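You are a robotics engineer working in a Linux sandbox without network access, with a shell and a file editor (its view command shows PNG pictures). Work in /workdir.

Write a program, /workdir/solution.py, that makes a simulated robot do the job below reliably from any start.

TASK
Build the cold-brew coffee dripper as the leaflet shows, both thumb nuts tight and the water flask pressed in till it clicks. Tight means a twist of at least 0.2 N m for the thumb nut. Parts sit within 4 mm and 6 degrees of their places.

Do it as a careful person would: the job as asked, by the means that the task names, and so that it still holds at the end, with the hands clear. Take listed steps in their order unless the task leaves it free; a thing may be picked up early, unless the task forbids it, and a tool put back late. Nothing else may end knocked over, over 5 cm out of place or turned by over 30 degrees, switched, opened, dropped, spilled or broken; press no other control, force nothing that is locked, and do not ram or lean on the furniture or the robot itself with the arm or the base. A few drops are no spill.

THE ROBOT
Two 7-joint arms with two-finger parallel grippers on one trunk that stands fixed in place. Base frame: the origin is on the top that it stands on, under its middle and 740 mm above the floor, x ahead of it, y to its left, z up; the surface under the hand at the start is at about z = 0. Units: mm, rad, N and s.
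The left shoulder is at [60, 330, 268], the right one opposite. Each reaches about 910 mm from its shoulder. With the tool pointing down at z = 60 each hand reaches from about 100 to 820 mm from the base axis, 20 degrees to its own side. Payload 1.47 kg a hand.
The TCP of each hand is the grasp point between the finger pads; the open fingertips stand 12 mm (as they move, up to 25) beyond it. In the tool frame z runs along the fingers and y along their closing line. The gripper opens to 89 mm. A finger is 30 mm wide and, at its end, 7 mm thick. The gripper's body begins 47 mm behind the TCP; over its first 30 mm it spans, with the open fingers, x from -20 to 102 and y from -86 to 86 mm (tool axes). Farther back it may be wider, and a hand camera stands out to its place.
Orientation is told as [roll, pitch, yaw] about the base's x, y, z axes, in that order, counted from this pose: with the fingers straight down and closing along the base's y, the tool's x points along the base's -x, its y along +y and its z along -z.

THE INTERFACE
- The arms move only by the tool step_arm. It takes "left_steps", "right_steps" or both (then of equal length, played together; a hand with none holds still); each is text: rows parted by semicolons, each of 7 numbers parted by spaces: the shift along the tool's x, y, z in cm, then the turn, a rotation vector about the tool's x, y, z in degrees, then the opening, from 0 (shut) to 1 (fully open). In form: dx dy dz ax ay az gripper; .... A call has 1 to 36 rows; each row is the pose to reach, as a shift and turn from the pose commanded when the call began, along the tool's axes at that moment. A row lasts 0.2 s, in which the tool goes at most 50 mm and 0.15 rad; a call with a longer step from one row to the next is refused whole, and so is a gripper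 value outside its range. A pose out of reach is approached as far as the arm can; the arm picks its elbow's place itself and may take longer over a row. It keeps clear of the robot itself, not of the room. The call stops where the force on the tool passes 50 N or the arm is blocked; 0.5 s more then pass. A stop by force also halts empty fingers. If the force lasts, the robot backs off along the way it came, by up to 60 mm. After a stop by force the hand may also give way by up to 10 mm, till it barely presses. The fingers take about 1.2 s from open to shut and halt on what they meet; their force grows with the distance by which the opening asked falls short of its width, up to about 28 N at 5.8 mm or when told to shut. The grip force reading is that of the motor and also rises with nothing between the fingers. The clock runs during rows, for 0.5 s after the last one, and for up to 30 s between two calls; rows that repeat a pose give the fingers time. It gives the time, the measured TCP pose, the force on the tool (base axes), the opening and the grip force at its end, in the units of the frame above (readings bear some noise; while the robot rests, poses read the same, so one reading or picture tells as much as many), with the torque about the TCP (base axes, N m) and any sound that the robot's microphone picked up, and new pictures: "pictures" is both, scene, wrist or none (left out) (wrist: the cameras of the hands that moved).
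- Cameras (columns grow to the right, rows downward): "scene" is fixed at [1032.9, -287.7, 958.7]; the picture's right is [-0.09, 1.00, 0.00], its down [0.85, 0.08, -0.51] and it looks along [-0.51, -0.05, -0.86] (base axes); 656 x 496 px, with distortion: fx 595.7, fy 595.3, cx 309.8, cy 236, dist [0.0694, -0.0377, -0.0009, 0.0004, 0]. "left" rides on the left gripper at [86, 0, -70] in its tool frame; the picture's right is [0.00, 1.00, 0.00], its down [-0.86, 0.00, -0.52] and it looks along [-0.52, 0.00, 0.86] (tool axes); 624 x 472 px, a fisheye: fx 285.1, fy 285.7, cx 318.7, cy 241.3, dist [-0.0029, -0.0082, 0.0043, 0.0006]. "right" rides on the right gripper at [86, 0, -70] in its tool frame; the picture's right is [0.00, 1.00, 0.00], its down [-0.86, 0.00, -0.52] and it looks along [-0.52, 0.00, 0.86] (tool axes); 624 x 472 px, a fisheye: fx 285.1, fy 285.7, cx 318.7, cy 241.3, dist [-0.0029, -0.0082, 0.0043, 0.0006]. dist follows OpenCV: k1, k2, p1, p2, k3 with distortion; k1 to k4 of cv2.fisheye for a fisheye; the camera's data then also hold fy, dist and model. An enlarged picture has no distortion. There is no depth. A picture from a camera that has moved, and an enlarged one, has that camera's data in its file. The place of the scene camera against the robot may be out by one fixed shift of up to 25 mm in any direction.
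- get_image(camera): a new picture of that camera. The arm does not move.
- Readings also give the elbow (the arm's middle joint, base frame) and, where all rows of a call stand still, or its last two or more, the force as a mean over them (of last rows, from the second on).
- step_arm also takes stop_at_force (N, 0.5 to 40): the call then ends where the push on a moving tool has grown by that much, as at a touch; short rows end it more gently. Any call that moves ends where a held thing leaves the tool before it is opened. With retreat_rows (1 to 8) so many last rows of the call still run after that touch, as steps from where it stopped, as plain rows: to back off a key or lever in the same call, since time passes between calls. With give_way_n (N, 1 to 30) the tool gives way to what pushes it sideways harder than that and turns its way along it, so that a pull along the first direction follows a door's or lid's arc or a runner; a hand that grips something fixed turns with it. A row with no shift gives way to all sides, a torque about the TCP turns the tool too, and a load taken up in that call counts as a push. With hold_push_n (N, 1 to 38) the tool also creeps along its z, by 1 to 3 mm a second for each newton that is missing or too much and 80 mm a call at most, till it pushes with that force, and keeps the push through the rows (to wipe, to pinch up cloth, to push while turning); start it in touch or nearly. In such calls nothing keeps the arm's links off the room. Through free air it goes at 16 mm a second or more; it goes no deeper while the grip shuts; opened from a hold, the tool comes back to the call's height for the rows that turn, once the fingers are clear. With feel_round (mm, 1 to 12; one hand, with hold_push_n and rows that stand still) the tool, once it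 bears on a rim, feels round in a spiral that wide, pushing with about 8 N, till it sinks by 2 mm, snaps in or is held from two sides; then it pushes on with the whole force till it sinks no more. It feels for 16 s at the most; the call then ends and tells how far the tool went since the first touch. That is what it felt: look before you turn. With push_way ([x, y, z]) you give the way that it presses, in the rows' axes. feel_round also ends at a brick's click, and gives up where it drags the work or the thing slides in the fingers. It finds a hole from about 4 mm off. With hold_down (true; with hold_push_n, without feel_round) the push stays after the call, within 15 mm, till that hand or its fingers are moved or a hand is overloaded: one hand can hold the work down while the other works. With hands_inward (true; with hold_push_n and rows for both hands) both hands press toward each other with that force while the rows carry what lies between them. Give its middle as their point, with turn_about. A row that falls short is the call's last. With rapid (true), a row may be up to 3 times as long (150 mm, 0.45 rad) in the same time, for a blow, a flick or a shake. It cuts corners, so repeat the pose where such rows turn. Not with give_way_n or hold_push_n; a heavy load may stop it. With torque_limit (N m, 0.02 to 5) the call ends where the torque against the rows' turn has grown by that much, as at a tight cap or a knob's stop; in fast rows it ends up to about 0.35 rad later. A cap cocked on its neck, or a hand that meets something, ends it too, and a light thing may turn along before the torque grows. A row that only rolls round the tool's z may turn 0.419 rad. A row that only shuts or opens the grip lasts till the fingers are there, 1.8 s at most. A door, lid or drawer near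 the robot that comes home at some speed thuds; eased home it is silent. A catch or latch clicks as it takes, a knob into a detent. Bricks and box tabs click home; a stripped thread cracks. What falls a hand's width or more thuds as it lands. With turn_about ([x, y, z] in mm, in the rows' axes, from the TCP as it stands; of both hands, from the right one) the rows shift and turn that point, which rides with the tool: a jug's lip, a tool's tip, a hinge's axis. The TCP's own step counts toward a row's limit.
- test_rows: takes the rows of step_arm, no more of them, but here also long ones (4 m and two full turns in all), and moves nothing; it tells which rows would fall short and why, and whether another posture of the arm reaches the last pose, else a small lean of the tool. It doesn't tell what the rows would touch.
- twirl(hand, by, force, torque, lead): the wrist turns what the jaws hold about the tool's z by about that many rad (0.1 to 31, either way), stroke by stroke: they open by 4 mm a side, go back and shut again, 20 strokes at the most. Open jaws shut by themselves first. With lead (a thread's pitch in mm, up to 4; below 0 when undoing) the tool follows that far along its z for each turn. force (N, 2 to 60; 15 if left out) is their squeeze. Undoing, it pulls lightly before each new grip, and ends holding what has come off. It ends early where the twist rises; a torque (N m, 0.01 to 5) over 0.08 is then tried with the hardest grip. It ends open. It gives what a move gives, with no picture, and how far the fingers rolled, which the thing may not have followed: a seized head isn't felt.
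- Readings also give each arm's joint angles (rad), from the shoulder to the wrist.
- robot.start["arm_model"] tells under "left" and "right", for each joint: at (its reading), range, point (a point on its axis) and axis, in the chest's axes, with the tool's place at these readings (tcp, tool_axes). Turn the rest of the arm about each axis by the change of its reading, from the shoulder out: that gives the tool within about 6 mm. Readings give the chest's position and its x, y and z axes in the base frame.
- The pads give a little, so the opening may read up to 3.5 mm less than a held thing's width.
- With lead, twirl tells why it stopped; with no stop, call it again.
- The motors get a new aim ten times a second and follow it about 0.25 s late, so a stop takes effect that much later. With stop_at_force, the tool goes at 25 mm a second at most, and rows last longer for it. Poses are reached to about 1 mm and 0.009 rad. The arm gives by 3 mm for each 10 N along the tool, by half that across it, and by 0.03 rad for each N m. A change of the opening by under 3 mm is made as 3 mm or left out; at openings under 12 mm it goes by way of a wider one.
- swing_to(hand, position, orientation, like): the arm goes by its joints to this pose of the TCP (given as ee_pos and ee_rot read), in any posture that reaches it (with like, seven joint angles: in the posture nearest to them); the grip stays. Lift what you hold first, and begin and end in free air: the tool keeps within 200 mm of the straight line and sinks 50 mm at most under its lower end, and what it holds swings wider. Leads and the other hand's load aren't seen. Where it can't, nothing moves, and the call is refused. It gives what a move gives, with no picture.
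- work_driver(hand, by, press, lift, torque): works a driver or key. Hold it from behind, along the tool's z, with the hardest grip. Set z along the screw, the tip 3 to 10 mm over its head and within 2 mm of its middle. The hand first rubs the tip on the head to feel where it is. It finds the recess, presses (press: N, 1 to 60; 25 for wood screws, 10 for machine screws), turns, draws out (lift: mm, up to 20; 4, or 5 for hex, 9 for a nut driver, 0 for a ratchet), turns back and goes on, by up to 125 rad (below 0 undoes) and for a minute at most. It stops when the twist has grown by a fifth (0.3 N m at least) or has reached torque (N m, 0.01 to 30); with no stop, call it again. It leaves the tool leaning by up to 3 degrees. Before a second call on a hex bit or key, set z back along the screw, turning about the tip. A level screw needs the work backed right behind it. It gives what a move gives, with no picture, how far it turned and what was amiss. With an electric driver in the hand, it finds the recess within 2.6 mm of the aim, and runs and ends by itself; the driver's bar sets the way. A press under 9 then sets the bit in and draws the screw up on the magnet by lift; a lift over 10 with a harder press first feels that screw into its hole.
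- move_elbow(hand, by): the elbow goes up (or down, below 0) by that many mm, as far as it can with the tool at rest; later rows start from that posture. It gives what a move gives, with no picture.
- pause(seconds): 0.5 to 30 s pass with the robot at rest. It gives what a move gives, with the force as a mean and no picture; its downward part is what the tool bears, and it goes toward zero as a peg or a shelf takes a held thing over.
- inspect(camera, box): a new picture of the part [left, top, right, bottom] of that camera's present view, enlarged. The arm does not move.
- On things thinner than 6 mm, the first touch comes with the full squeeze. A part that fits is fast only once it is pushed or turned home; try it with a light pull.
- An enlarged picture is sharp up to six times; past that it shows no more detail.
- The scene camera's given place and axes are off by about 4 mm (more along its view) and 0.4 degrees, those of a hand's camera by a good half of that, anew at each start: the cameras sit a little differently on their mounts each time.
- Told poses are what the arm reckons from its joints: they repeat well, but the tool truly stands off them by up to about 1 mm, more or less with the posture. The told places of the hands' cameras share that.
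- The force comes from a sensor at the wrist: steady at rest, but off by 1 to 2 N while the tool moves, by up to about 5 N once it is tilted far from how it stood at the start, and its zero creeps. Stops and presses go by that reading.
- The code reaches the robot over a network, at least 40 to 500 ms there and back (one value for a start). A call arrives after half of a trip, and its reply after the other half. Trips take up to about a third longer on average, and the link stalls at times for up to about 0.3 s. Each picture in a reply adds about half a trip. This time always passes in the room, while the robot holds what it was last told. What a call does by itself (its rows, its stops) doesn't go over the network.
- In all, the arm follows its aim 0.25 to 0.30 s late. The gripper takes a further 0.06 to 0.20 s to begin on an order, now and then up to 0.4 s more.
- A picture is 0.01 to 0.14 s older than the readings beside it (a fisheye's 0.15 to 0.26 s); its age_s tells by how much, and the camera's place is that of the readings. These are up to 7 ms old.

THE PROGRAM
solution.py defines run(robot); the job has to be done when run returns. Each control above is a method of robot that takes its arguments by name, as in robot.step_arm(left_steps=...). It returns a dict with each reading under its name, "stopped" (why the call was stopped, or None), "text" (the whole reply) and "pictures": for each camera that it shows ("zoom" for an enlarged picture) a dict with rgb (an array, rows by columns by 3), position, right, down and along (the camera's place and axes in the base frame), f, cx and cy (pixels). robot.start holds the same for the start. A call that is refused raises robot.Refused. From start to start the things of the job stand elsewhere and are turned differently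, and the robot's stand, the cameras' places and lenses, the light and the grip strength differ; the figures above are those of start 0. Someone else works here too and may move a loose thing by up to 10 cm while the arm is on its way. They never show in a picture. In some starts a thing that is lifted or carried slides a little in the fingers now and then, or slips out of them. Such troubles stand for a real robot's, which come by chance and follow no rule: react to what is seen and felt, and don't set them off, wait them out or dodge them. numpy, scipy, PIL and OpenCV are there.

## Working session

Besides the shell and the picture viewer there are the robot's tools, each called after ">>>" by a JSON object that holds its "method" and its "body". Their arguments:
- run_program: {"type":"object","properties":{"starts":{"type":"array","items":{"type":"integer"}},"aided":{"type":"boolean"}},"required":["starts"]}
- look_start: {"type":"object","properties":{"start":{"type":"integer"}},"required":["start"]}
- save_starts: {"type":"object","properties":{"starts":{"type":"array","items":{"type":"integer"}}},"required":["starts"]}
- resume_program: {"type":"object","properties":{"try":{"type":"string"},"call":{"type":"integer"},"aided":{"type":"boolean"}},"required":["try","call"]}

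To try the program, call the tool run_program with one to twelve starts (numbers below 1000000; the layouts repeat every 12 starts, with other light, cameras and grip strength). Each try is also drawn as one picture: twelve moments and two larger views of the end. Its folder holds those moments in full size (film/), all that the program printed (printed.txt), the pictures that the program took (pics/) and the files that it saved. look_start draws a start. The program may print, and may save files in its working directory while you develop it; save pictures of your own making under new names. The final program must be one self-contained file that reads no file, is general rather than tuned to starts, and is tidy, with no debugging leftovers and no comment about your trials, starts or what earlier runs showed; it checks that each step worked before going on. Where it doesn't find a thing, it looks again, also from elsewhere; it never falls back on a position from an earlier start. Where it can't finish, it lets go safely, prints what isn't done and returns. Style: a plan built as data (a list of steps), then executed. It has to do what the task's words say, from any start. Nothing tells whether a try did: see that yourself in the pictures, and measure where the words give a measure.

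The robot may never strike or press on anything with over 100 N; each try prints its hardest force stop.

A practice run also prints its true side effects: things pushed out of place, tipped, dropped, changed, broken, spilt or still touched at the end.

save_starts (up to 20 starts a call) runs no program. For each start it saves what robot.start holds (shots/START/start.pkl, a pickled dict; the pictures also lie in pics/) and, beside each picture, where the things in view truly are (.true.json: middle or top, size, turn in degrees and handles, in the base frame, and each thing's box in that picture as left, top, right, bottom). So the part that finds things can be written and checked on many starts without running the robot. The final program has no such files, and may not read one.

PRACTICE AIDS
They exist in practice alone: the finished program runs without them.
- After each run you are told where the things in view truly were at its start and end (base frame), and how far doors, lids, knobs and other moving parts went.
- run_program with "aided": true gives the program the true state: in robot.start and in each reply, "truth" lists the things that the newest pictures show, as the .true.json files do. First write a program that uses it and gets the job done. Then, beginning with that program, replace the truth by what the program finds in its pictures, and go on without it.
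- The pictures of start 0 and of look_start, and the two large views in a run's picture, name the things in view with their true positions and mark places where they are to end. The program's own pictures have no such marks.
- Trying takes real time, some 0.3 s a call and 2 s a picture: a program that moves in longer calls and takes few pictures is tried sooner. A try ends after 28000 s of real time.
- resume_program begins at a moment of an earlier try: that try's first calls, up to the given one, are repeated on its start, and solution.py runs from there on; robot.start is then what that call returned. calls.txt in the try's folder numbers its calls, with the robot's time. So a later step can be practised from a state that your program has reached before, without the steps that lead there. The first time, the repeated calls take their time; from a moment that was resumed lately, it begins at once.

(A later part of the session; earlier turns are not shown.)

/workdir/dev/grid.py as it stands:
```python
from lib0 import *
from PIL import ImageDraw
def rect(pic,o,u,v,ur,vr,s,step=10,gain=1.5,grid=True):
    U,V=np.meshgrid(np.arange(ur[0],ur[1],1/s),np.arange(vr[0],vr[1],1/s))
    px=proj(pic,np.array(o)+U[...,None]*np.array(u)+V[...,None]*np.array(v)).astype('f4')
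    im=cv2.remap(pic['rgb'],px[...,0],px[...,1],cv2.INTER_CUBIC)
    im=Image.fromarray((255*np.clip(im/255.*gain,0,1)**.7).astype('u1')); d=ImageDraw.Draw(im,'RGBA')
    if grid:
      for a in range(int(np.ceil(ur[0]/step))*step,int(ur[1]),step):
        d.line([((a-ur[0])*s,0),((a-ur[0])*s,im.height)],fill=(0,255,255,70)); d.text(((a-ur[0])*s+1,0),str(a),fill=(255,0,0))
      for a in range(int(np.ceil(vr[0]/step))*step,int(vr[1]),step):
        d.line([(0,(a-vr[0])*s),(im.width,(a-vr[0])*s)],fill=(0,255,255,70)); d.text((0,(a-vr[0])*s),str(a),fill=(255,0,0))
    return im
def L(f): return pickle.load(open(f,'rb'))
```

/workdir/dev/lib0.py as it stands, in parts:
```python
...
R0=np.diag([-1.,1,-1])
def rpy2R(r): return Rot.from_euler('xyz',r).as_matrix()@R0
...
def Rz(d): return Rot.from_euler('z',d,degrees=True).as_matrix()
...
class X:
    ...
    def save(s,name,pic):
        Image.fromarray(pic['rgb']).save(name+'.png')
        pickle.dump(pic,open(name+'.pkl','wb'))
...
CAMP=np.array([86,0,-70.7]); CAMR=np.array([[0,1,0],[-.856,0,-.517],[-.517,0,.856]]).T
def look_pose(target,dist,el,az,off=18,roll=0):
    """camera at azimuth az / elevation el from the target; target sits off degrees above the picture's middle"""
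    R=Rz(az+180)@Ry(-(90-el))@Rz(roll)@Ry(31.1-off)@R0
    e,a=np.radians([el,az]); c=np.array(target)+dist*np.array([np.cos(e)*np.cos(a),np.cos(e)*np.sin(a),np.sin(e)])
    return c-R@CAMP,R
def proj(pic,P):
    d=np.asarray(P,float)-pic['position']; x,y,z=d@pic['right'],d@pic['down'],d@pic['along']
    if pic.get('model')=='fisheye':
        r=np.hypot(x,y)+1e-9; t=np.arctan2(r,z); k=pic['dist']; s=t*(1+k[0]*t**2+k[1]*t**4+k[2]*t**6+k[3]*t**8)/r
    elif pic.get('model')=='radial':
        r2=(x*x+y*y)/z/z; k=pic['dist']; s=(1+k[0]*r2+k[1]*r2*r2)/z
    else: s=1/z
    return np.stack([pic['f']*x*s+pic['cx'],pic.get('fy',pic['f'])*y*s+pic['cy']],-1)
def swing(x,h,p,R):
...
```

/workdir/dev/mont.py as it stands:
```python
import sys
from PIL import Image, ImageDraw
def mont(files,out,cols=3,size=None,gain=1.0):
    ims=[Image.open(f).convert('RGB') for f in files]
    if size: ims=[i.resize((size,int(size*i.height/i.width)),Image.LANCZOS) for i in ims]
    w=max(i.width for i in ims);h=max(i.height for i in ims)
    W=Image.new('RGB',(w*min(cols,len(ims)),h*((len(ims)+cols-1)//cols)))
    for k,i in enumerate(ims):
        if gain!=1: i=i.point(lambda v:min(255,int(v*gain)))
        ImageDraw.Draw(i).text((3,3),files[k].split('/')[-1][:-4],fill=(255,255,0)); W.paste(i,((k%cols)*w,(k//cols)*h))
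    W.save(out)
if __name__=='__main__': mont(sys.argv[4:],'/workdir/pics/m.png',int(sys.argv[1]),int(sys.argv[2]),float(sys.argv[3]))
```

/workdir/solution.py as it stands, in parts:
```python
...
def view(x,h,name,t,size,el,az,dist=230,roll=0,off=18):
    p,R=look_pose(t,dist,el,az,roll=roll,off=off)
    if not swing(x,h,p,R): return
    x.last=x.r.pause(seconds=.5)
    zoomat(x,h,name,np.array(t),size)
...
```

View /workdir/pics/m1.png

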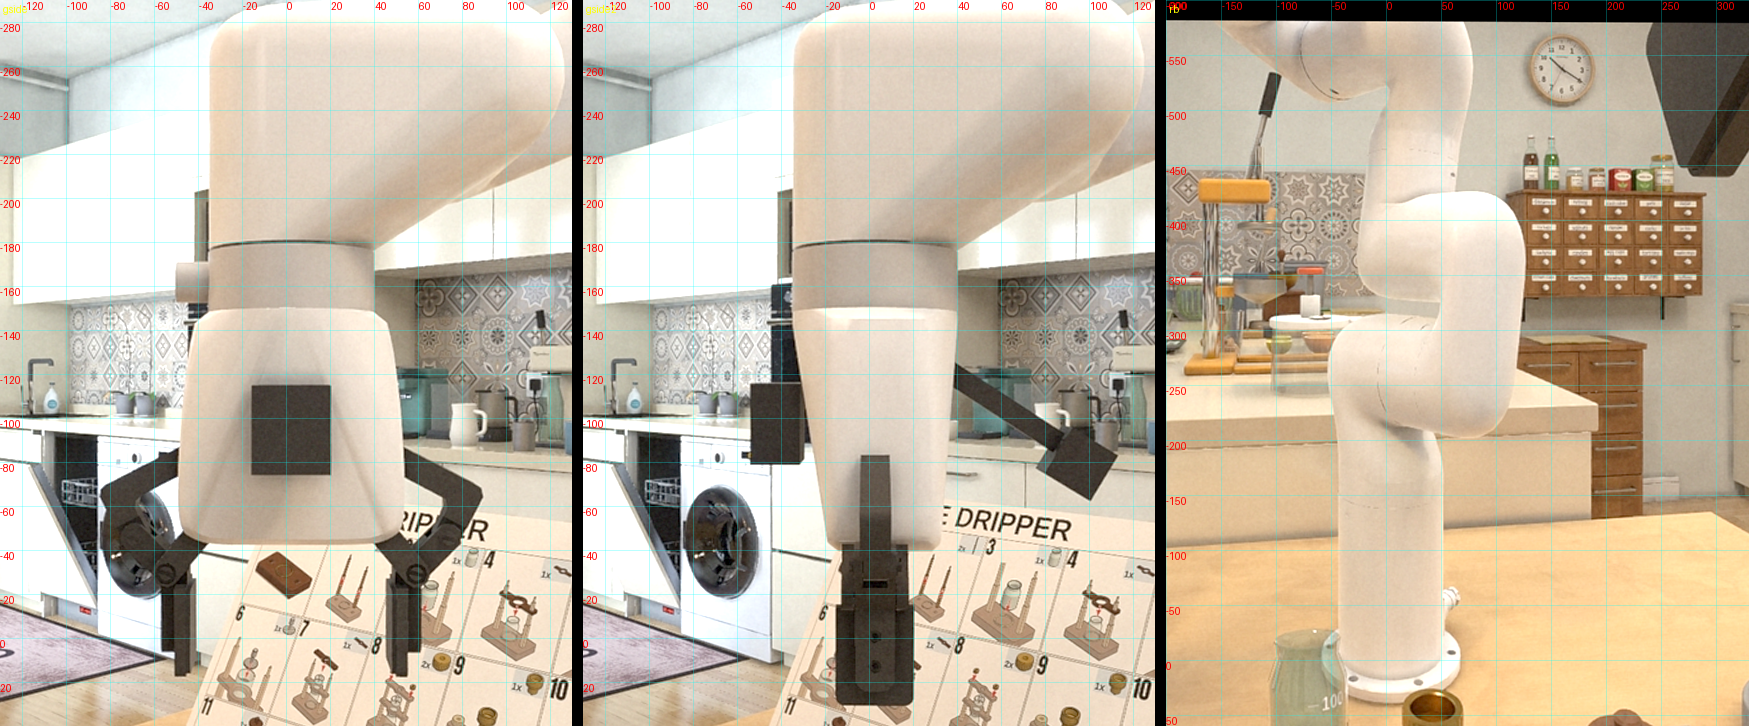

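View /workdir/pics/m.png

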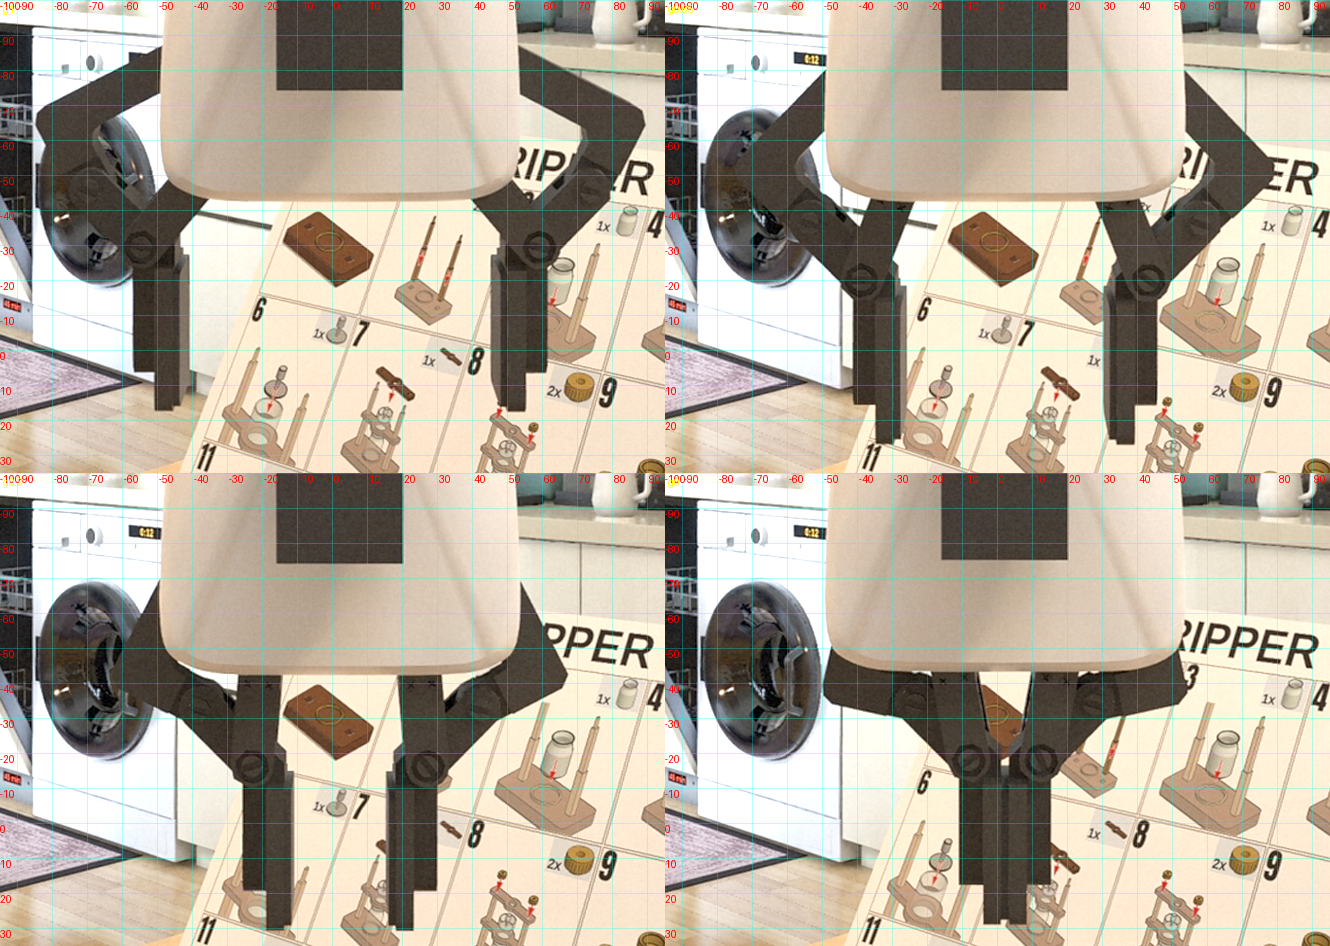

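```bash
cd /workdir
mkdir -p src; cat > src/10_geometry.py <<'E'
# ---------------------------------------------------------------- geometry

X, Y, Z = np.eye(3)


def unit(v):
    v = np.asarray(v, float)
    return v / (np.linalg.norm(v, axis=-1, keepdims=True) + 1e-12)


def spin(axis, angle):
    """Rotation matrices about a coordinate axis (0, 1, 2), for any shape of angles in rad."""
    angle = np.asarray(angle, float)
    i, j = (axis + 1) % 3, (axis + 2) % 3
    m = np.zeros(angle.shape + (3, 3))
    m[..., axis, axis] = 1
    m[..., i, i] = m[..., j, j] = np.cos(angle)
    m[..., j, i] = np.sin(angle)
    m[..., i, j] = -np.sin(angle)
    return m


def turn(vector):
    return Rotation.from_rotvec(vector).as_matrix()


def turn_vector(matrix):
    return Rotation.from_matrix(matrix).as_rotvec()


def turn_onto(a, b):
    """The smallest rotation that takes direction a to direction b."""
    axis = np.cross(a, b)
    if np.linalg.norm(axis) < 1e-9:
        axis = np.cross(a, X if abs(a[0]) < 0.9 else Y)
    return turn(unit(axis) * angle_between(a, b))


def angle_between(a, b):
    return np.arccos(np.clip(np.sum(unit(a) * unit(b), -1), -1, 1))


def wrap(angle):
    return (angle + np.pi) % (2 * np.pi) - np.pi


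def heading(angle, rise=0.0):
    return np.array([np.cos(angle) * np.cos(rise), np.sin(angle) * np.cos(rise), np.sin(rise)])


def frame(position=(0, 0, 0), axes=None):
    pose = np.eye(4)
    pose[:3, 3] = position
    if axes is not None:
        pose[:3, :3] = axes
    return pose


def inverse(pose):
    return frame(-pose[:3, 3] @ pose[:3, :3], pose[:3, :3].T)


def shifted(pose, by):
    return frame(pose[:3, 3] + by, pose[:3, :3])


def to_world(pose, points):
    return np.asarray(points, float) @ pose[:3, :3].T + pose[:3, 3]


def to_local(pose, points):
    return (np.asarray(points, float) - pose[:3, 3]) @ pose[:3, :3]


def blend(a, b, share):
    rotation = turn(share * turn_vector(b[:3, :3] @ a[:3, :3].T))
    return frame(a[:3, 3] + share * (b[:3, 3] - a[:3, 3]), rotation @ a[:3, :3])


def apart(a, b):
    """Distance (mm) and angle (rad) between two poses."""
    return np.linalg.norm(a[:3, 3] - b[:3, 3]), np.linalg.norm(turn_vector(a[:3, :3].T @ b[:3, :3]))


# ---------------------------------------------------------------- solids


class Region:
    """Signed distance to a plane region that is given as an outline followed by its holes."""

    def __init__(self, loops):
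        self.low = loops[0].min(0) - 6
        extent = loops[0].max(0) + 6 - self.low
        self.cell = max(0.1, np.sqrt(extent.prod()) / 600)
        mask = np.zeros(np.ceil(extent / self.cell).astype(int)[::-1] + 1, np.uint8)
        for k, loop in enumerate(loops):
            corners = np.round((loop - self.low) / self.cell * 16).astype(np.int32)
            cv2.fillPoly(mask, [corners], int(k == 0), shift=4)
        outside = cv2.distanceTransform(1 - mask, cv2.DIST_L2, cv2.DIST_MASK_PRECISE)
        inside = cv2.distanceTransform(mask, cv2.DIST_L2, cv2.DIST_MASK_PRECISE)
        self.field = (outside - np.maximum(inside - 1, 0)) * self.cell

    def __call__(self, u, v):
        u, v = (u - self.low[0]) / self.cell, (v - self.low[1]) / self.cell
        cu, cv = np.clip(u, 0, self.field.shape[1] - 1), np.clip(v, 0, self.field.shape[0] - 1)
        near = self.field[(cv + 0.5).astype(int), (cu + 0.5).astype(int)]
        beyond = np.hypot(u - cu, v - cv) * self.cell
        return np.where(beyond > 0, np.hypot(near - 6, beyond + 6), near)


def along_lines(starts, ends, spacing):
    """Evenly spaced points, with their tangents, on straight segments."""
    lengths = np.linalg.norm(ends - starts, axis=1)
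    marks = np.concatenate([[0], np.cumsum(lengths)])
    at = np.arange(spacing / 2, marks[-1], spacing)
    index = np.searchsorted(marks, at, side="right") - 1
    tangents = unit(ends - starts)[index]
    return starts[index] + tangents * (at - marks[index])[:, None], tangents


class Slab:
    """A plane region drawn out along z."""

    def __init__(self, loops, bottom, top):
        self.loops, self.bottom, self.top = [np.array(loop, float) for loop in loops], bottom, top
        self.region = Region(self.loops)
        self.box = np.array([[*self.loops[0].min(0), bottom], [*self.loops[0].max(0), top]])

    def distance(self, p):
        flat = self.region(p[..., 0], p[..., 1])
        rise = np.maximum(self.bottom - p[..., 2], p[..., 2] - self.top)
        return np.minimum(np.maximum(flat, rise), 0) + np.hypot(np.maximum(flat, 0), np.maximum(rise, 0))

    def edges(self, eye, spacing):
        starts, ends = [], []
        for loop in self.loops:
            low, high = (np.insert(loop, 2, z, axis=1) for z in (self.bottom, self.top))
            side = np.roll(low, -1, 0) - low
            sharp = angle_between(side, np.roll(side, 1, 0)) > 0.7
            starts += [low, high, low[sharp]]
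            ends += [np.roll(low, -1, 0), np.roll(high, -1, 0), high[sharp]]
        return along_lines(np.vstack(starts), np.vstack(ends), spacing)


class Lathe:
    """A profile of (radius, z) corners turned about z."""

    def __init__(self, profile, centre=(0, 0), plain=()):
        self.profile, self.centre = np.array(profile, float), np.array([*centre, 0.0])
        self.rims = np.array([p for k, p in enumerate(self.profile) if p[0] > 0 and k not in plain])
        mirrored = self.profile.copy()
        mirrored[mirrored[:, 0] == 0, 0] = -30
        self.region = Region([mirrored])
        radius, z = self.profile[:, 0].max(), self.profile[:, 1]
        self.box = self.centre + [[-radius, -radius, z.min()], [radius, radius, z.max()]]

    def distance(self, p):
        return self.region(np.hypot(p[..., 0] - self.centre[0], p[..., 1] - self.centre[1]), p[..., 2])

    def edges(self, eye, spacing):
        points, tangents = [], []
        for radius, z in self.rims:
            a = np.linspace(0, 2 * np.pi, max(8, int(2 * np.pi * radius / spacing)), endpoint=False)
            points.append(np.stack([radius * np.cos(a), radius * np.sin(a), np.full_like(a, z)], 1))
            tangents.append(np.stack([-np.sin(a), np.cos(a), 0 * a], 1))
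        eye = eye - self.centre
        for (r0, z0), (r1, z1) in zip(self.profile, self.profile[1:]):
            if z1 - z0 < 0.6 * spacing:
                continue
            cosine = (r0 + (eye[2] - z0) * (r1 - r0) / (z1 - z0)) / (np.hypot(eye[0], eye[1]) + 1e-9)
            if abs(cosine) < 1:
                rays = np.array([heading(np.arctan2(eye[1], eye[0]) + s * np.arccos(cosine)) for s in (1, -1)])
                outline = along_lines(rays * r0 + Z * z0, rays * r1 + Z * z1, spacing)
                points.append(outline[0])
                tangents.append(outline[1])
        return np.vstack(points) + self.centre, np.vstack(tangents)


class Shape:
    """A union of solids."""

    def __init__(self, *solids):
        self.solids = solids
        self.box = np.array([np.min([s.box[0] for s in solids], 0), np.max([s.box[1] for s in solids], 0)])
        self.middle = self.box.mean(0)
        self.corners = np.array(list(itertools.product(*self.box.T)))
        self.reach = np.linalg.norm(self.box[1] - self.middle)

    def distance(self, points):
        return np.min([s.distance(points) for s in self.solids], 0)

    def edges(self, eye, spacing):
        """Creases and outlines seen from eye, as points and tangents."""
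        points, tangents = (np.vstack(a) for a in zip(*[s.edges(eye, spacing) for s in self.solids]))
        seen = ~self.hides(points, eye)
        return points[seen], tangents[seen]

    def hides(self, points, eye, margin=-0.3):
        """Which of the points this shape covers from eye."""
        rays = unit(eye - points)
        with np.errstate(divide="ignore", invalid="ignore"):
            cuts = (self.box[:, None] + np.array([-1, 1])[:, None, None] * max(margin, 0) - points) / rays
        at = np.maximum(np.nanmax(cuts.min(0), 1), 0.5)
        end = np.minimum(np.nanmin(cuts.max(0), 1), np.linalg.norm(eye - points, axis=1))
        covered = np.zeros(len(points), bool)
        live = np.flatnonzero(at < end)
        for step in range(60):
            if not len(live):
                break
            gap = self.distance(points[live] + rays[live] * at[live, None]) - margin
            covered[live[gap < 0]] = True
            at[live] += np.maximum(gap, 0.6 + 0.12 * step)
            live = live[(gap >= 0) & (at[live] < end[live])]
        return covered


def circle(radius, x=0.0, start=0.0, end=360.0, y=0.0):
    a = np.radians(np.linspace(start, end, max(4, int(abs(end - start) / 5)), endpoint=end - start < 360))
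    return np.stack([x + radius * np.cos(a), y + radius * np.sin(a)], 1)


def rectangle(length, width, x=0.0, y=0.0, corner=0.0):
    signs = [(1, 1), (-1, 1), (-1, -1), (1, -1)]
    middles = [(x + s * (length / 2 - corner), y + t * (width / 2 - corner)) for s, t in signs]
    if not corner:
        return np.array(middles)
    return np.vstack([circle(corner, mx, 90 * k, 90 * k + 90, my) for k, (mx, my) in enumerate(middles)])


def shelf_outline(length, width, corner, boss):
    bar = rectangle(length, width, corner=corner)
    meet = np.degrees(np.arcsin(width / 2 / boss))
    quarter = len(bar) // 4
    return np.vstack([bar[:quarter], circle(boss, 0, meet, 180 - meet), bar[quarter:3 * quarter],
                      circle(boss, 0, 180 + meet, 360 - meet), bar[3 * quarter:]])


E
cat > src/00_head.py <<'E'
"""Builds the cold-brew coffee dripper of the leaflet."""

import itertools
from dataclasses import dataclass, field

import cv2
import numpy as np
from scipy import ndimage
from scipy.spatial.transform import Rotation

E
cat > src/30_vision.py <<'E'
# ---------------------------------------------------------------- pictures


class View:
    """A picture with the pose of its camera (axes: right, down, along)."""

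    def __init__(self, picture, camera, blinds=()):
        self.rgb, self.camera, self.blinds = picture["rgb"], camera, list(blinds)
        self.focal = np.array([picture["f"], picture.get("fy", picture["f"])])
        self.centre = np.array([picture["cx"], picture["cy"]])
        self.model, self.dist = picture.get("model"), picture.get("dist")
        self.tone = np.log(self.rgb.astype(np.float32) + 20)
        self.smoothed = {}

    @property
    def eye(self):
        return self.camera[:3, 3]

    def project(self, points):
        p = to_local(self.camera, points)
        off, depth = np.hypot(p[..., 0], p[..., 1]) + 1e-9, np.maximum(p[..., 2], 1e-3)
        if self.model == "fisheye":
            angle = np.arctan2(off, p[..., 2])
            scale = angle * np.polyval([*self.dist[::-1], 1], np.minimum(angle, 1.4) ** 2) / off
        elif self.model:
            scale = np.polyval([self.dist[1], self.dist[0], 1], np.minimum(off / depth, 1) ** 2) / depth
        else:
            scale = 1 / depth
        return p[..., :2] * scale[..., None] * self.focal + self.centre

    def contains(self, pixels, border=3):
        size = np.array(self.rgb.shape[1::-1])
        inside = np.all((pixels > border) & (pixels < size - 1 - border), -1)
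        if self.model == "fisheye":
            inside &= np.linalg.norm(pixels - self.centre, axis=-1) < 300 - border
        return inside

    def shows(self, points, others=()):
        """Which points lie in the picture, covered neither by the hand nor by other bodies."""
        seen = self.contains(self.project(points))
        for shape, pose, margin in [*self.blinds, *others]:
            if seen.any():
                seen[seen] = ~shape.hides(to_local(pose, points[seen]), to_local(pose, self.eye), margin)
        return seen

    def sample(self, image, pixels):
        flat = np.clip(pixels, -9, 9999).reshape(-1, 2).astype(np.float32)
        rows = np.resize(flat, (len(flat) // 1000 + 1, 1000, 2))
        values = cv2.remap(image, rows, None, cv2.INTER_LINEAR, borderMode=cv2.BORDER_REPLICATE)
        return values.reshape(-1, *image.shape[2:])[:len(flat)].reshape(pixels.shape[:-1] + image.shape[2:])

    def smooth(self, sigma):
        if sigma not in self.smoothed:
            self.smoothed[sigma] = cv2.GaussianBlur(self.tone, (0, 0), sigma)
        return self.smoothed[sigma]

    def match_edges(self, points, tangents, reach):
        """Looks for an edge across each model edge, within reach (mm).

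        Gives the direction in space in which each point would have to move, how far (mm),
        the size of a pixel there (mm) and how distinct the edge is (0 to 1).
        """
        rays = unit(points - self.eye)
        normals = unit(np.cross(tangents, rays))
        pixels = self.project(points)
        ahead = unit(self.project(points + 0.1 * tangents) - pixels)
        across = np.stack([-ahead[:, 1], ahead[:, 0]], 1)
        gain = np.sum((self.project(points + 0.1 * normals) - pixels) * across, 1) / 0.1
        gain = np.where(np.abs(gain) < 1e-3, 1e-3, gain)
        span = max(2.5, reach * np.median(np.abs(gain)))
        stride = max(0.5, span / 14)
        steps = np.arange(-np.ceil(span / stride) - 3, np.ceil(span / stride) + 4) * stride
        image = self.smooth(0.8 if stride < 1 else 1.4 if stride < 2 else 2.4)
        grid = pixels[:, None] + steps[None, :, None] * across[:, None]
        strips = [self.sample(image, grid + k * max(1.5, stride) * ahead[:, None]) for k in (-2, -1, 0, 1, 2)]
        slopes = np.diff(np.mean(strips, 0), axis=1)
        slopes = np.linalg.norm(slopes[:, 1:] + slopes[:, :-1], axis=2) / (2 * stride) * max(1, stride)
        inner, offsets = slopes[:, 1:-1], steps[2:-2]
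        peak = (inner >= slopes[:, :-2]) & (inner > slopes[:, 2:])
        distinct = inner ** 2 / (inner ** 2 + EDGE_SLOPE ** 2)
        best = np.argmax(peak * distinct * inner ** 0.25 * np.exp(-(offsets / span) ** 2), 1)
        row = np.arange(len(points))
        left, mid, right = (slopes[row, best + k] for k in range(3))
        found = offsets[best] + stride * np.clip((left - right) / (2 * (left + right - 2 * mid) - 1e-9), -0.5, 0.5)
        usable = peak[row, best] & (np.abs(np.sum(tangents * rays, 1)) < 0.97)
        return normals, found / gain, 1 / np.abs(gain), distinct[row, best] * usable


EDGE_SLOPE = 0.02


def visible_edges(shape, pose, view, others, spacing):
    points, tangents = shape.edges(to_local(pose, view.eye), spacing)
    seen = view.shows(to_world(pose, points), others)
    return points[seen], tangents[seen]


E
cat > dev/v.py <<'E'
import sys,glob,pickle
from PIL import Image, ImageDraw
exec(''.join(open(f).read() for f in sorted(glob.glob('/workdir/src/*.py'))))
np.set_printoptions(precision=3,suppress=True,linewidth=160)
def L(f): return pickle.load(open(f,'rb'))
def told(p): return frame(p['position'],Rotation.from_matrix(np.array([p['right'],p['down'],p['along']]).T).as_matrix())
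def draw(view,bodies,spacing=1.5,scale=1,gain=1.3,others=()):
    im=np.clip(view.rgb*gain,0,255).astype('u1')
    if scale!=1: im=cv2.resize(im,None,fx=scale,fy=scale,interpolation=cv2.INTER_CUBIC)
    for k,(s,p) in enumerate(bodies):
        pts,_=visible_edges(s,p,view,others,spacing)
        for u in (view.project(to_world(p,pts))+.5)*scale-.5:
            cv2.circle(im,tuple(int(round(a*16)) for a in u),10,[(255,0,0),(0,255,0),(0,255,255),(255,0,255)][k%4],-1,cv2.LINE_AA,4)
    return im
def tile(ims,cols,out='/workdir/pics/m.png',size=None):
    if size: ims=[cv2.resize(i,(size,int(size*i.shape[0]/i.shape[1])),interpolation=cv2.INTER_AREA) for i in ims]
    h=max(i.shape[0] for i in ims);w=max(i.shape[1] for i in ims)
    W=np.zeros((h*((len(ims)+cols-1)//cols),w*min(cols,len(ims)),3),'u1')
    for k,i in enumerate(ims): W[k//cols*h:k//cols*h+i.shape[0],k%cols*w:k%cols*w+i.shape[1]]=i
    Image.fromarray(W).save(out)
E
cat > dev/meas.py <<'E'
from v import *
from scipy.optimize import least_squares
def corners_of(shape): return shape
def joint(make,dims,free,pose,views,reaches=(4,3,2,1.5,1,.7,.5,.4),cal=None,fit_cal=False,viewsig=0,lathe=False,spacing=1.5,verbose=True,flat=False):
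    """fit pose, free dims, (hand-eye), per-view shifts. dims Jacobian through nearest edge points"""
    dims=dict(dims); cal=np.eye(4) if cal is None else cal.copy(); nv=len(views); off=np.zeros((nv,3))
    for reach in reaches:
        shape=make(**dims); rows=[];res=[];wts=[];pix=[];vid=[]
        alts=[make(**{**dims,k:dims[k]+.05}) for k in free] if reach<=1.5 else []
        for i,v in enumerate(views):
            v.camera=shifted(v.told@cal,off[i])
            eye=to_local(pose,v.eye)
            pts,tan=visible_edges(shape,pose,v,(),spacing)
            if len(pts)<5: continue
            W=to_world(pose,pts); n,d,px,w=v.match_edges(W,tan@pose[:3,:3].T,reach)
            J=np.zeros((len(W),12+3*nv+len(free)))
            J[:,:3]=n; J[:,3:6]=np.cross(W-pose[:3,3],n)
            J[:,6:9]=-n@v.camera[:3,:3]; J[:,9:12]=-np.cross(W-v.eye,n)@v.camera[:3,:3]; J[:,12+3*i:15+3*i]=-n
            from scipy.spatial import cKDTree
            def near(s):
                a,b=(np.vstack(z) for z in zip(*[q.edges(eye,.25) for q in s.solids]))
                j=cKDTree(np.hstack([a,2*np.abs(b)])).query(np.hstack([pts,2*np.abs(tan)]))[1]
                e=a[j]-pts; e-=b[j]*np.sum(e*(b[j]+tan*np.sign(np.sum(b[j]*tan,1))[:,None])/2,1)[:,None]
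                return np.sum(e@pose[:3,:3].T*n,1)
            if alts:
                b0=near(shape)
                for k,a in enumerate(alts): J[:,12+3*nv+k]=np.clip((near(a)-b0)/.05,-2,2)
            rows.append(J);res.append(d);wts.append(w);pix.append(px);vid.append(np.full(len(d),i))
        J=np.vstack(rows);d=np.concatenate(res);w=np.concatenate(wts);px=np.concatenate(pix);vid=np.concatenate(vid)
        prior=np.r_[[1e-4]*3,[1e-1]*3,[1/9 if fit_cal else 1e12]*3,[1e4 if fit_cal else 1e16]*3,[1/viewsig**2 if viewsig and reach<2 else 1e12]*(3*nv),[1e-1]*len(free)]
        if flat: prior[3:5]=1e14
        P=np.diag(prior)
        if lathe: P[3:6,3:6]+=1e12*np.outer(pose[:3,2],pose[:3,2])
        cur=np.zeros(len(prior)); cur[12:12+3*nv]=off.ravel()
        x=np.zeros(len(prior))
        for it in range(8):
            sig=np.maximum(px*.5,reach/3*.8**it); e=d-J@x; ww=w/(1+(e/sig)**2)**2/(px*1.5)**2
            H=J.T@(J*ww[:,None])+P; x=np.linalg.solve(H,J.T@(ww*d)-P@cur)
        pose=frame(pose[:3,3]+x[:3],turn(x[3:6])@pose[:3,:3]); cal=cal@frame(x[6:9],turn(x[9:12])); off+=x[12:12+3*nv].reshape(-1,3)
        for k,n in enumerate(free): dims[n]+=np.clip(x[12+3*nv+k],-1,1)
    e=d-J@x
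    for i,v in enumerate(views): v.camera=shifted(v.told@cal,off[i])
    if verbose:
        sd=np.sqrt(np.diag(np.linalg.inv(H)))
        print('pose',pose[:3,3],np.degrees(Rotation.from_matrix(pose[:3,:3]).as_euler('xyz')),'inl',np.mean(w*(np.abs(e)<px)).round(2),'medres px',np.median(np.abs(e/px)[w>.5]).round(2))
        if fit_cal: print('cal',cal[:3,3],np.degrees(turn_vector(cal[:3,:3])))
        if viewsig: print('off',off.round(2).tolist())
        if free: print(' '.join('%s=%.2f(%.2f)'%(n,dims[n],sd[12+3*nv+k]) for k,n in enumerate(free)))
    return pose,dims,cal
def LV(f,cal=np.eye(4)):
    p=L(f); v=View(p,told(p)@cal); v.told=told(p); v.pic=p; return v
E
cd dev; cat > m1.py <<'E'
from meas import *
def plinth(l,w,c,h,s,sx,ri,ro,rh):
    return Shape(Slab([rectangle(l,w,corner=c),rectangle(s,s,sx),rectangle(s,s,-sx)],-h,0),Lathe([(ri,0),(ro,0),(ro,rh),(ri,rh)]))
D=dict(l=210,w=110,c=10,h=34,s=17,sx=72,ri=30,ro=33,rh=4)
vs=[LV(f'../runs/006_start0/cal{k}.pkl') for k in range(8)]
pose=frame([354,-269,45],spin(2,np.radians(135)))
pose,D,cal=joint(plinth,D,[],pose,vs,fit_cal=True,reaches=(6,5,4,3,2))
pose,D,cal=joint(plinth,D,list(D)[1:],pose,vs,cal=cal,fit_cal=True,viewsig=.3,reaches=(2,1.5,1.5,1.5,1,1,.7,.7))
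pickle.dump(cal,open('cal0r.pkl','wb'))
tile([draw(vs[k],[(plinth(**D),pose)],3) for k in (0,4,6)],3)
E
time python3 m1.py
```

```text
pose [ 354.95  -269.568   45.787] [ -0.188  -0.013 135.358] inl 0.66 medres px 0.41
cal [-1.993  1.152 -6.075] [ 0.05   0.074 -0.077]
pose [ 354.905 -269.541   45.737] [ -0.075   0.003 135.021] inl 0.87 medres px 0.13
cal [-0.859  0.705 -6.291] [-0.048 -0.223  0.139]
off [[-0.13, -0.08, -0.15], [0.05, 0.02, -0.03], [-0.13, 0.06, -0.1], [0.23, -0.07, -0.01], [-0.03, 0.05, 0.17], [-0.06, 0.01, -0.19], [-0.1, -0.11, 0.02], [0.18, 0.12, 0.28]]
w=110.02(0.05) c=12.45(0.15) h=32.33(0.18) s=16.91(0.08) sx=72.33(0.08) ri=30.15(0.02) ro=34.00(0.02) rh=4.09(0.07)
real	0m6.215s
user	0m7.150s
sys	0m0.405s
```

View /workdir/pics/m.png

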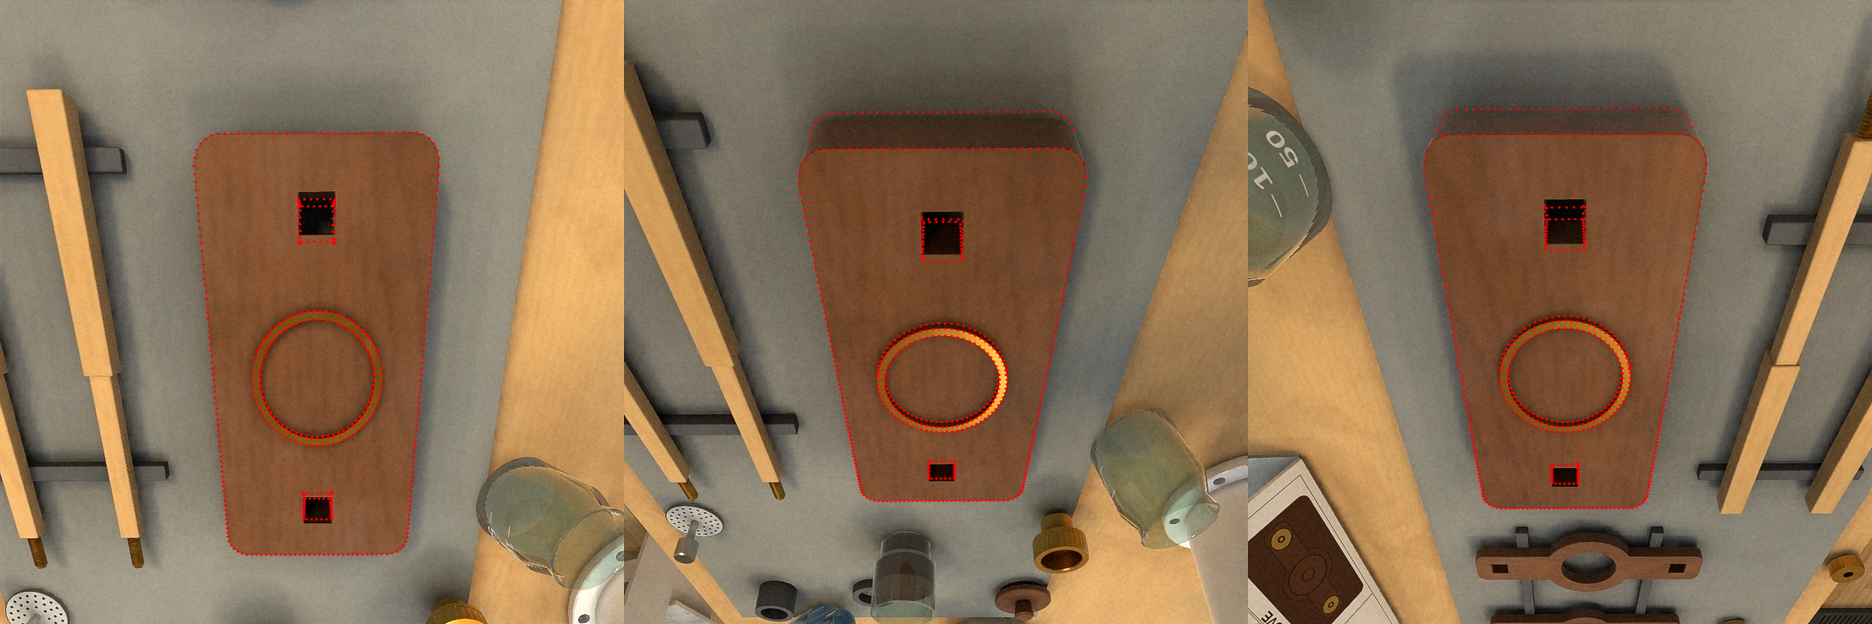

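```bash
cd /workdir/dev; sed -i 's/sx=72,ri=30,ro=33/sx=75,ri=30.2,ro=34/; s/c=10,h=34/c=12,h=34/' m1.py; python3 m1.py; cd ..; cat dev/lib0.py > solution.py; cat >> solution.py <<'E'
def zoomat(x,h,name,t,size):
    pic=dict(x.last_pic[h]); R=rpy2R(x.last[h+'_ee_rot']); 
    pic['position']=np.array(x.last[h+'_ee_pos'])+R@CAMP; pic['right'],pic['down'],pic['along']=(R@CAMR).T
    c=proj(pic,t); r=size/2/np.linalg.norm(pic['position']-t)*285
    o=x.r.inspect(camera=h,box=[int(v) for v in [max(0,c[0]-r),max(0,c[1]-r),min(623,c[0]+r),min(471,c[1]+r)]]); p=o['pictures']['zoom']
    p['read']={k:v for k,v in x.last.items() if k not in('pictures',)}
    x.save(name,p)
def view(x,h,name,t,size,el,az,dist=230,roll=0,off=18):
    p,R=look_pose(t,dist,el,az,roll=roll,off=off)
    if not swing(x,h,p,R): return
    x.last=x.r.pause(seconds=.5)
    zoomat(x,h,name,np.array(t),size)
def run(robot):
    x=X(robot); x.last_pic=robot.start['pictures']
    T={t['name'].split()[-1]:t for t in robot.start['truth']}
    swing(x,'left',[400,200,330],Rz(0)@R0)
    for k,(el,az) in enumerate([(80,135),(80,45),(80,-45),(50,-45),(50,45)]):
        view(x,'right',f'rcal{k}',[354,-269,45],250,el,az,290)
    if abs(T['valve']['tilt']-95)<3:
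        for k,(el,az) in enumerate([(85,135),(50,135),(50,45),(60,-45)]):
            view(x,'right',f'wide{k}',[509,-396,29],210,el,az,250,roll=0)
            view(x,'right',f'narrow{k}',[587,-474,29],210,el,az,250,roll=0)
        for k,(el,az) in enumerate([(85,45),(50,45),(50,-45),(50,135)]):
            view(x,'right',f'post{k}',[484,-138,27],270,el,az,280,roll=0)
            zoomat(x,'right',f'stud{k}',np.array([484-75,-138+75,27]),80)
            zoomat(x,'right',f'foot{k}',np.array([484+80,-138-80,27]),80)
        for k,(el,az) in enumerate([(85,135),(35,135),(35,70)]):
            view(x,'right',f'nut{k}',[673,-348,19],60,el,az,200)
        for k,(el,az) in enumerate([(30,0),(30,-40)]):
            view(x,'right',f'lid{k}',T['lid']['centre'],85,el,az,260)
    swing(x,'right',[350,-550,400],Rz(90)@R0)
    for k,(el,az) in enumerate([(55,135),(70,90),(70,45),(50,45),(60,0)]):
        view(x,'left',f'lcal{k}',[354,-269,45],250,el,az,290)
    for n in (('valve','glass','carafe','flask') if abs(T['valve']['tilt']-95)<3 else ('glass','sieve','valve','flask')):
        for k,(el,az) in enumerate([(85,45),(40,0),(35,70),(45,-45),(50,140)]):
            if T[n]['centre'][1]<-90 and k>2: continue
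            view(x,'left',f'{n}{k}',T[n]['centre'],max(T[n]['size'])*1.45,el,az,250)
E
```

```text
pose [ 354.944 -269.568   45.592] [ -0.161  -0.012 135.334] inl 0.88 medres px 0.24
cal [-1.791  0.513 -6.152] [-0.058  0.034 -0.074]
pose [ 354.908 -269.54    45.728] [ -0.076   0.008 135.002] inl 0.9 medres px 0.12
cal [-0.817  0.691 -6.279] [-0.049 -0.236  0.156]
off [[-0.12, -0.09, -0.14], [0.05, 0.02, -0.03], [-0.12, 0.06, -0.1], [0.23, -0.07, -0.0], [-0.03, 0.05, 0.17], [-0.07, 0.01, -0.19], [-0.11, -0.1, 0.03], [0.17, 0.12, 0.26]]
w=110.02(0.05) c=12.46(0.15) h=32.21(0.18) s=16.87(0.06) sx=75.14(0.04) ri=30.15(0.02) ro=34.00(0.02) rh=4.10(0.07)
```

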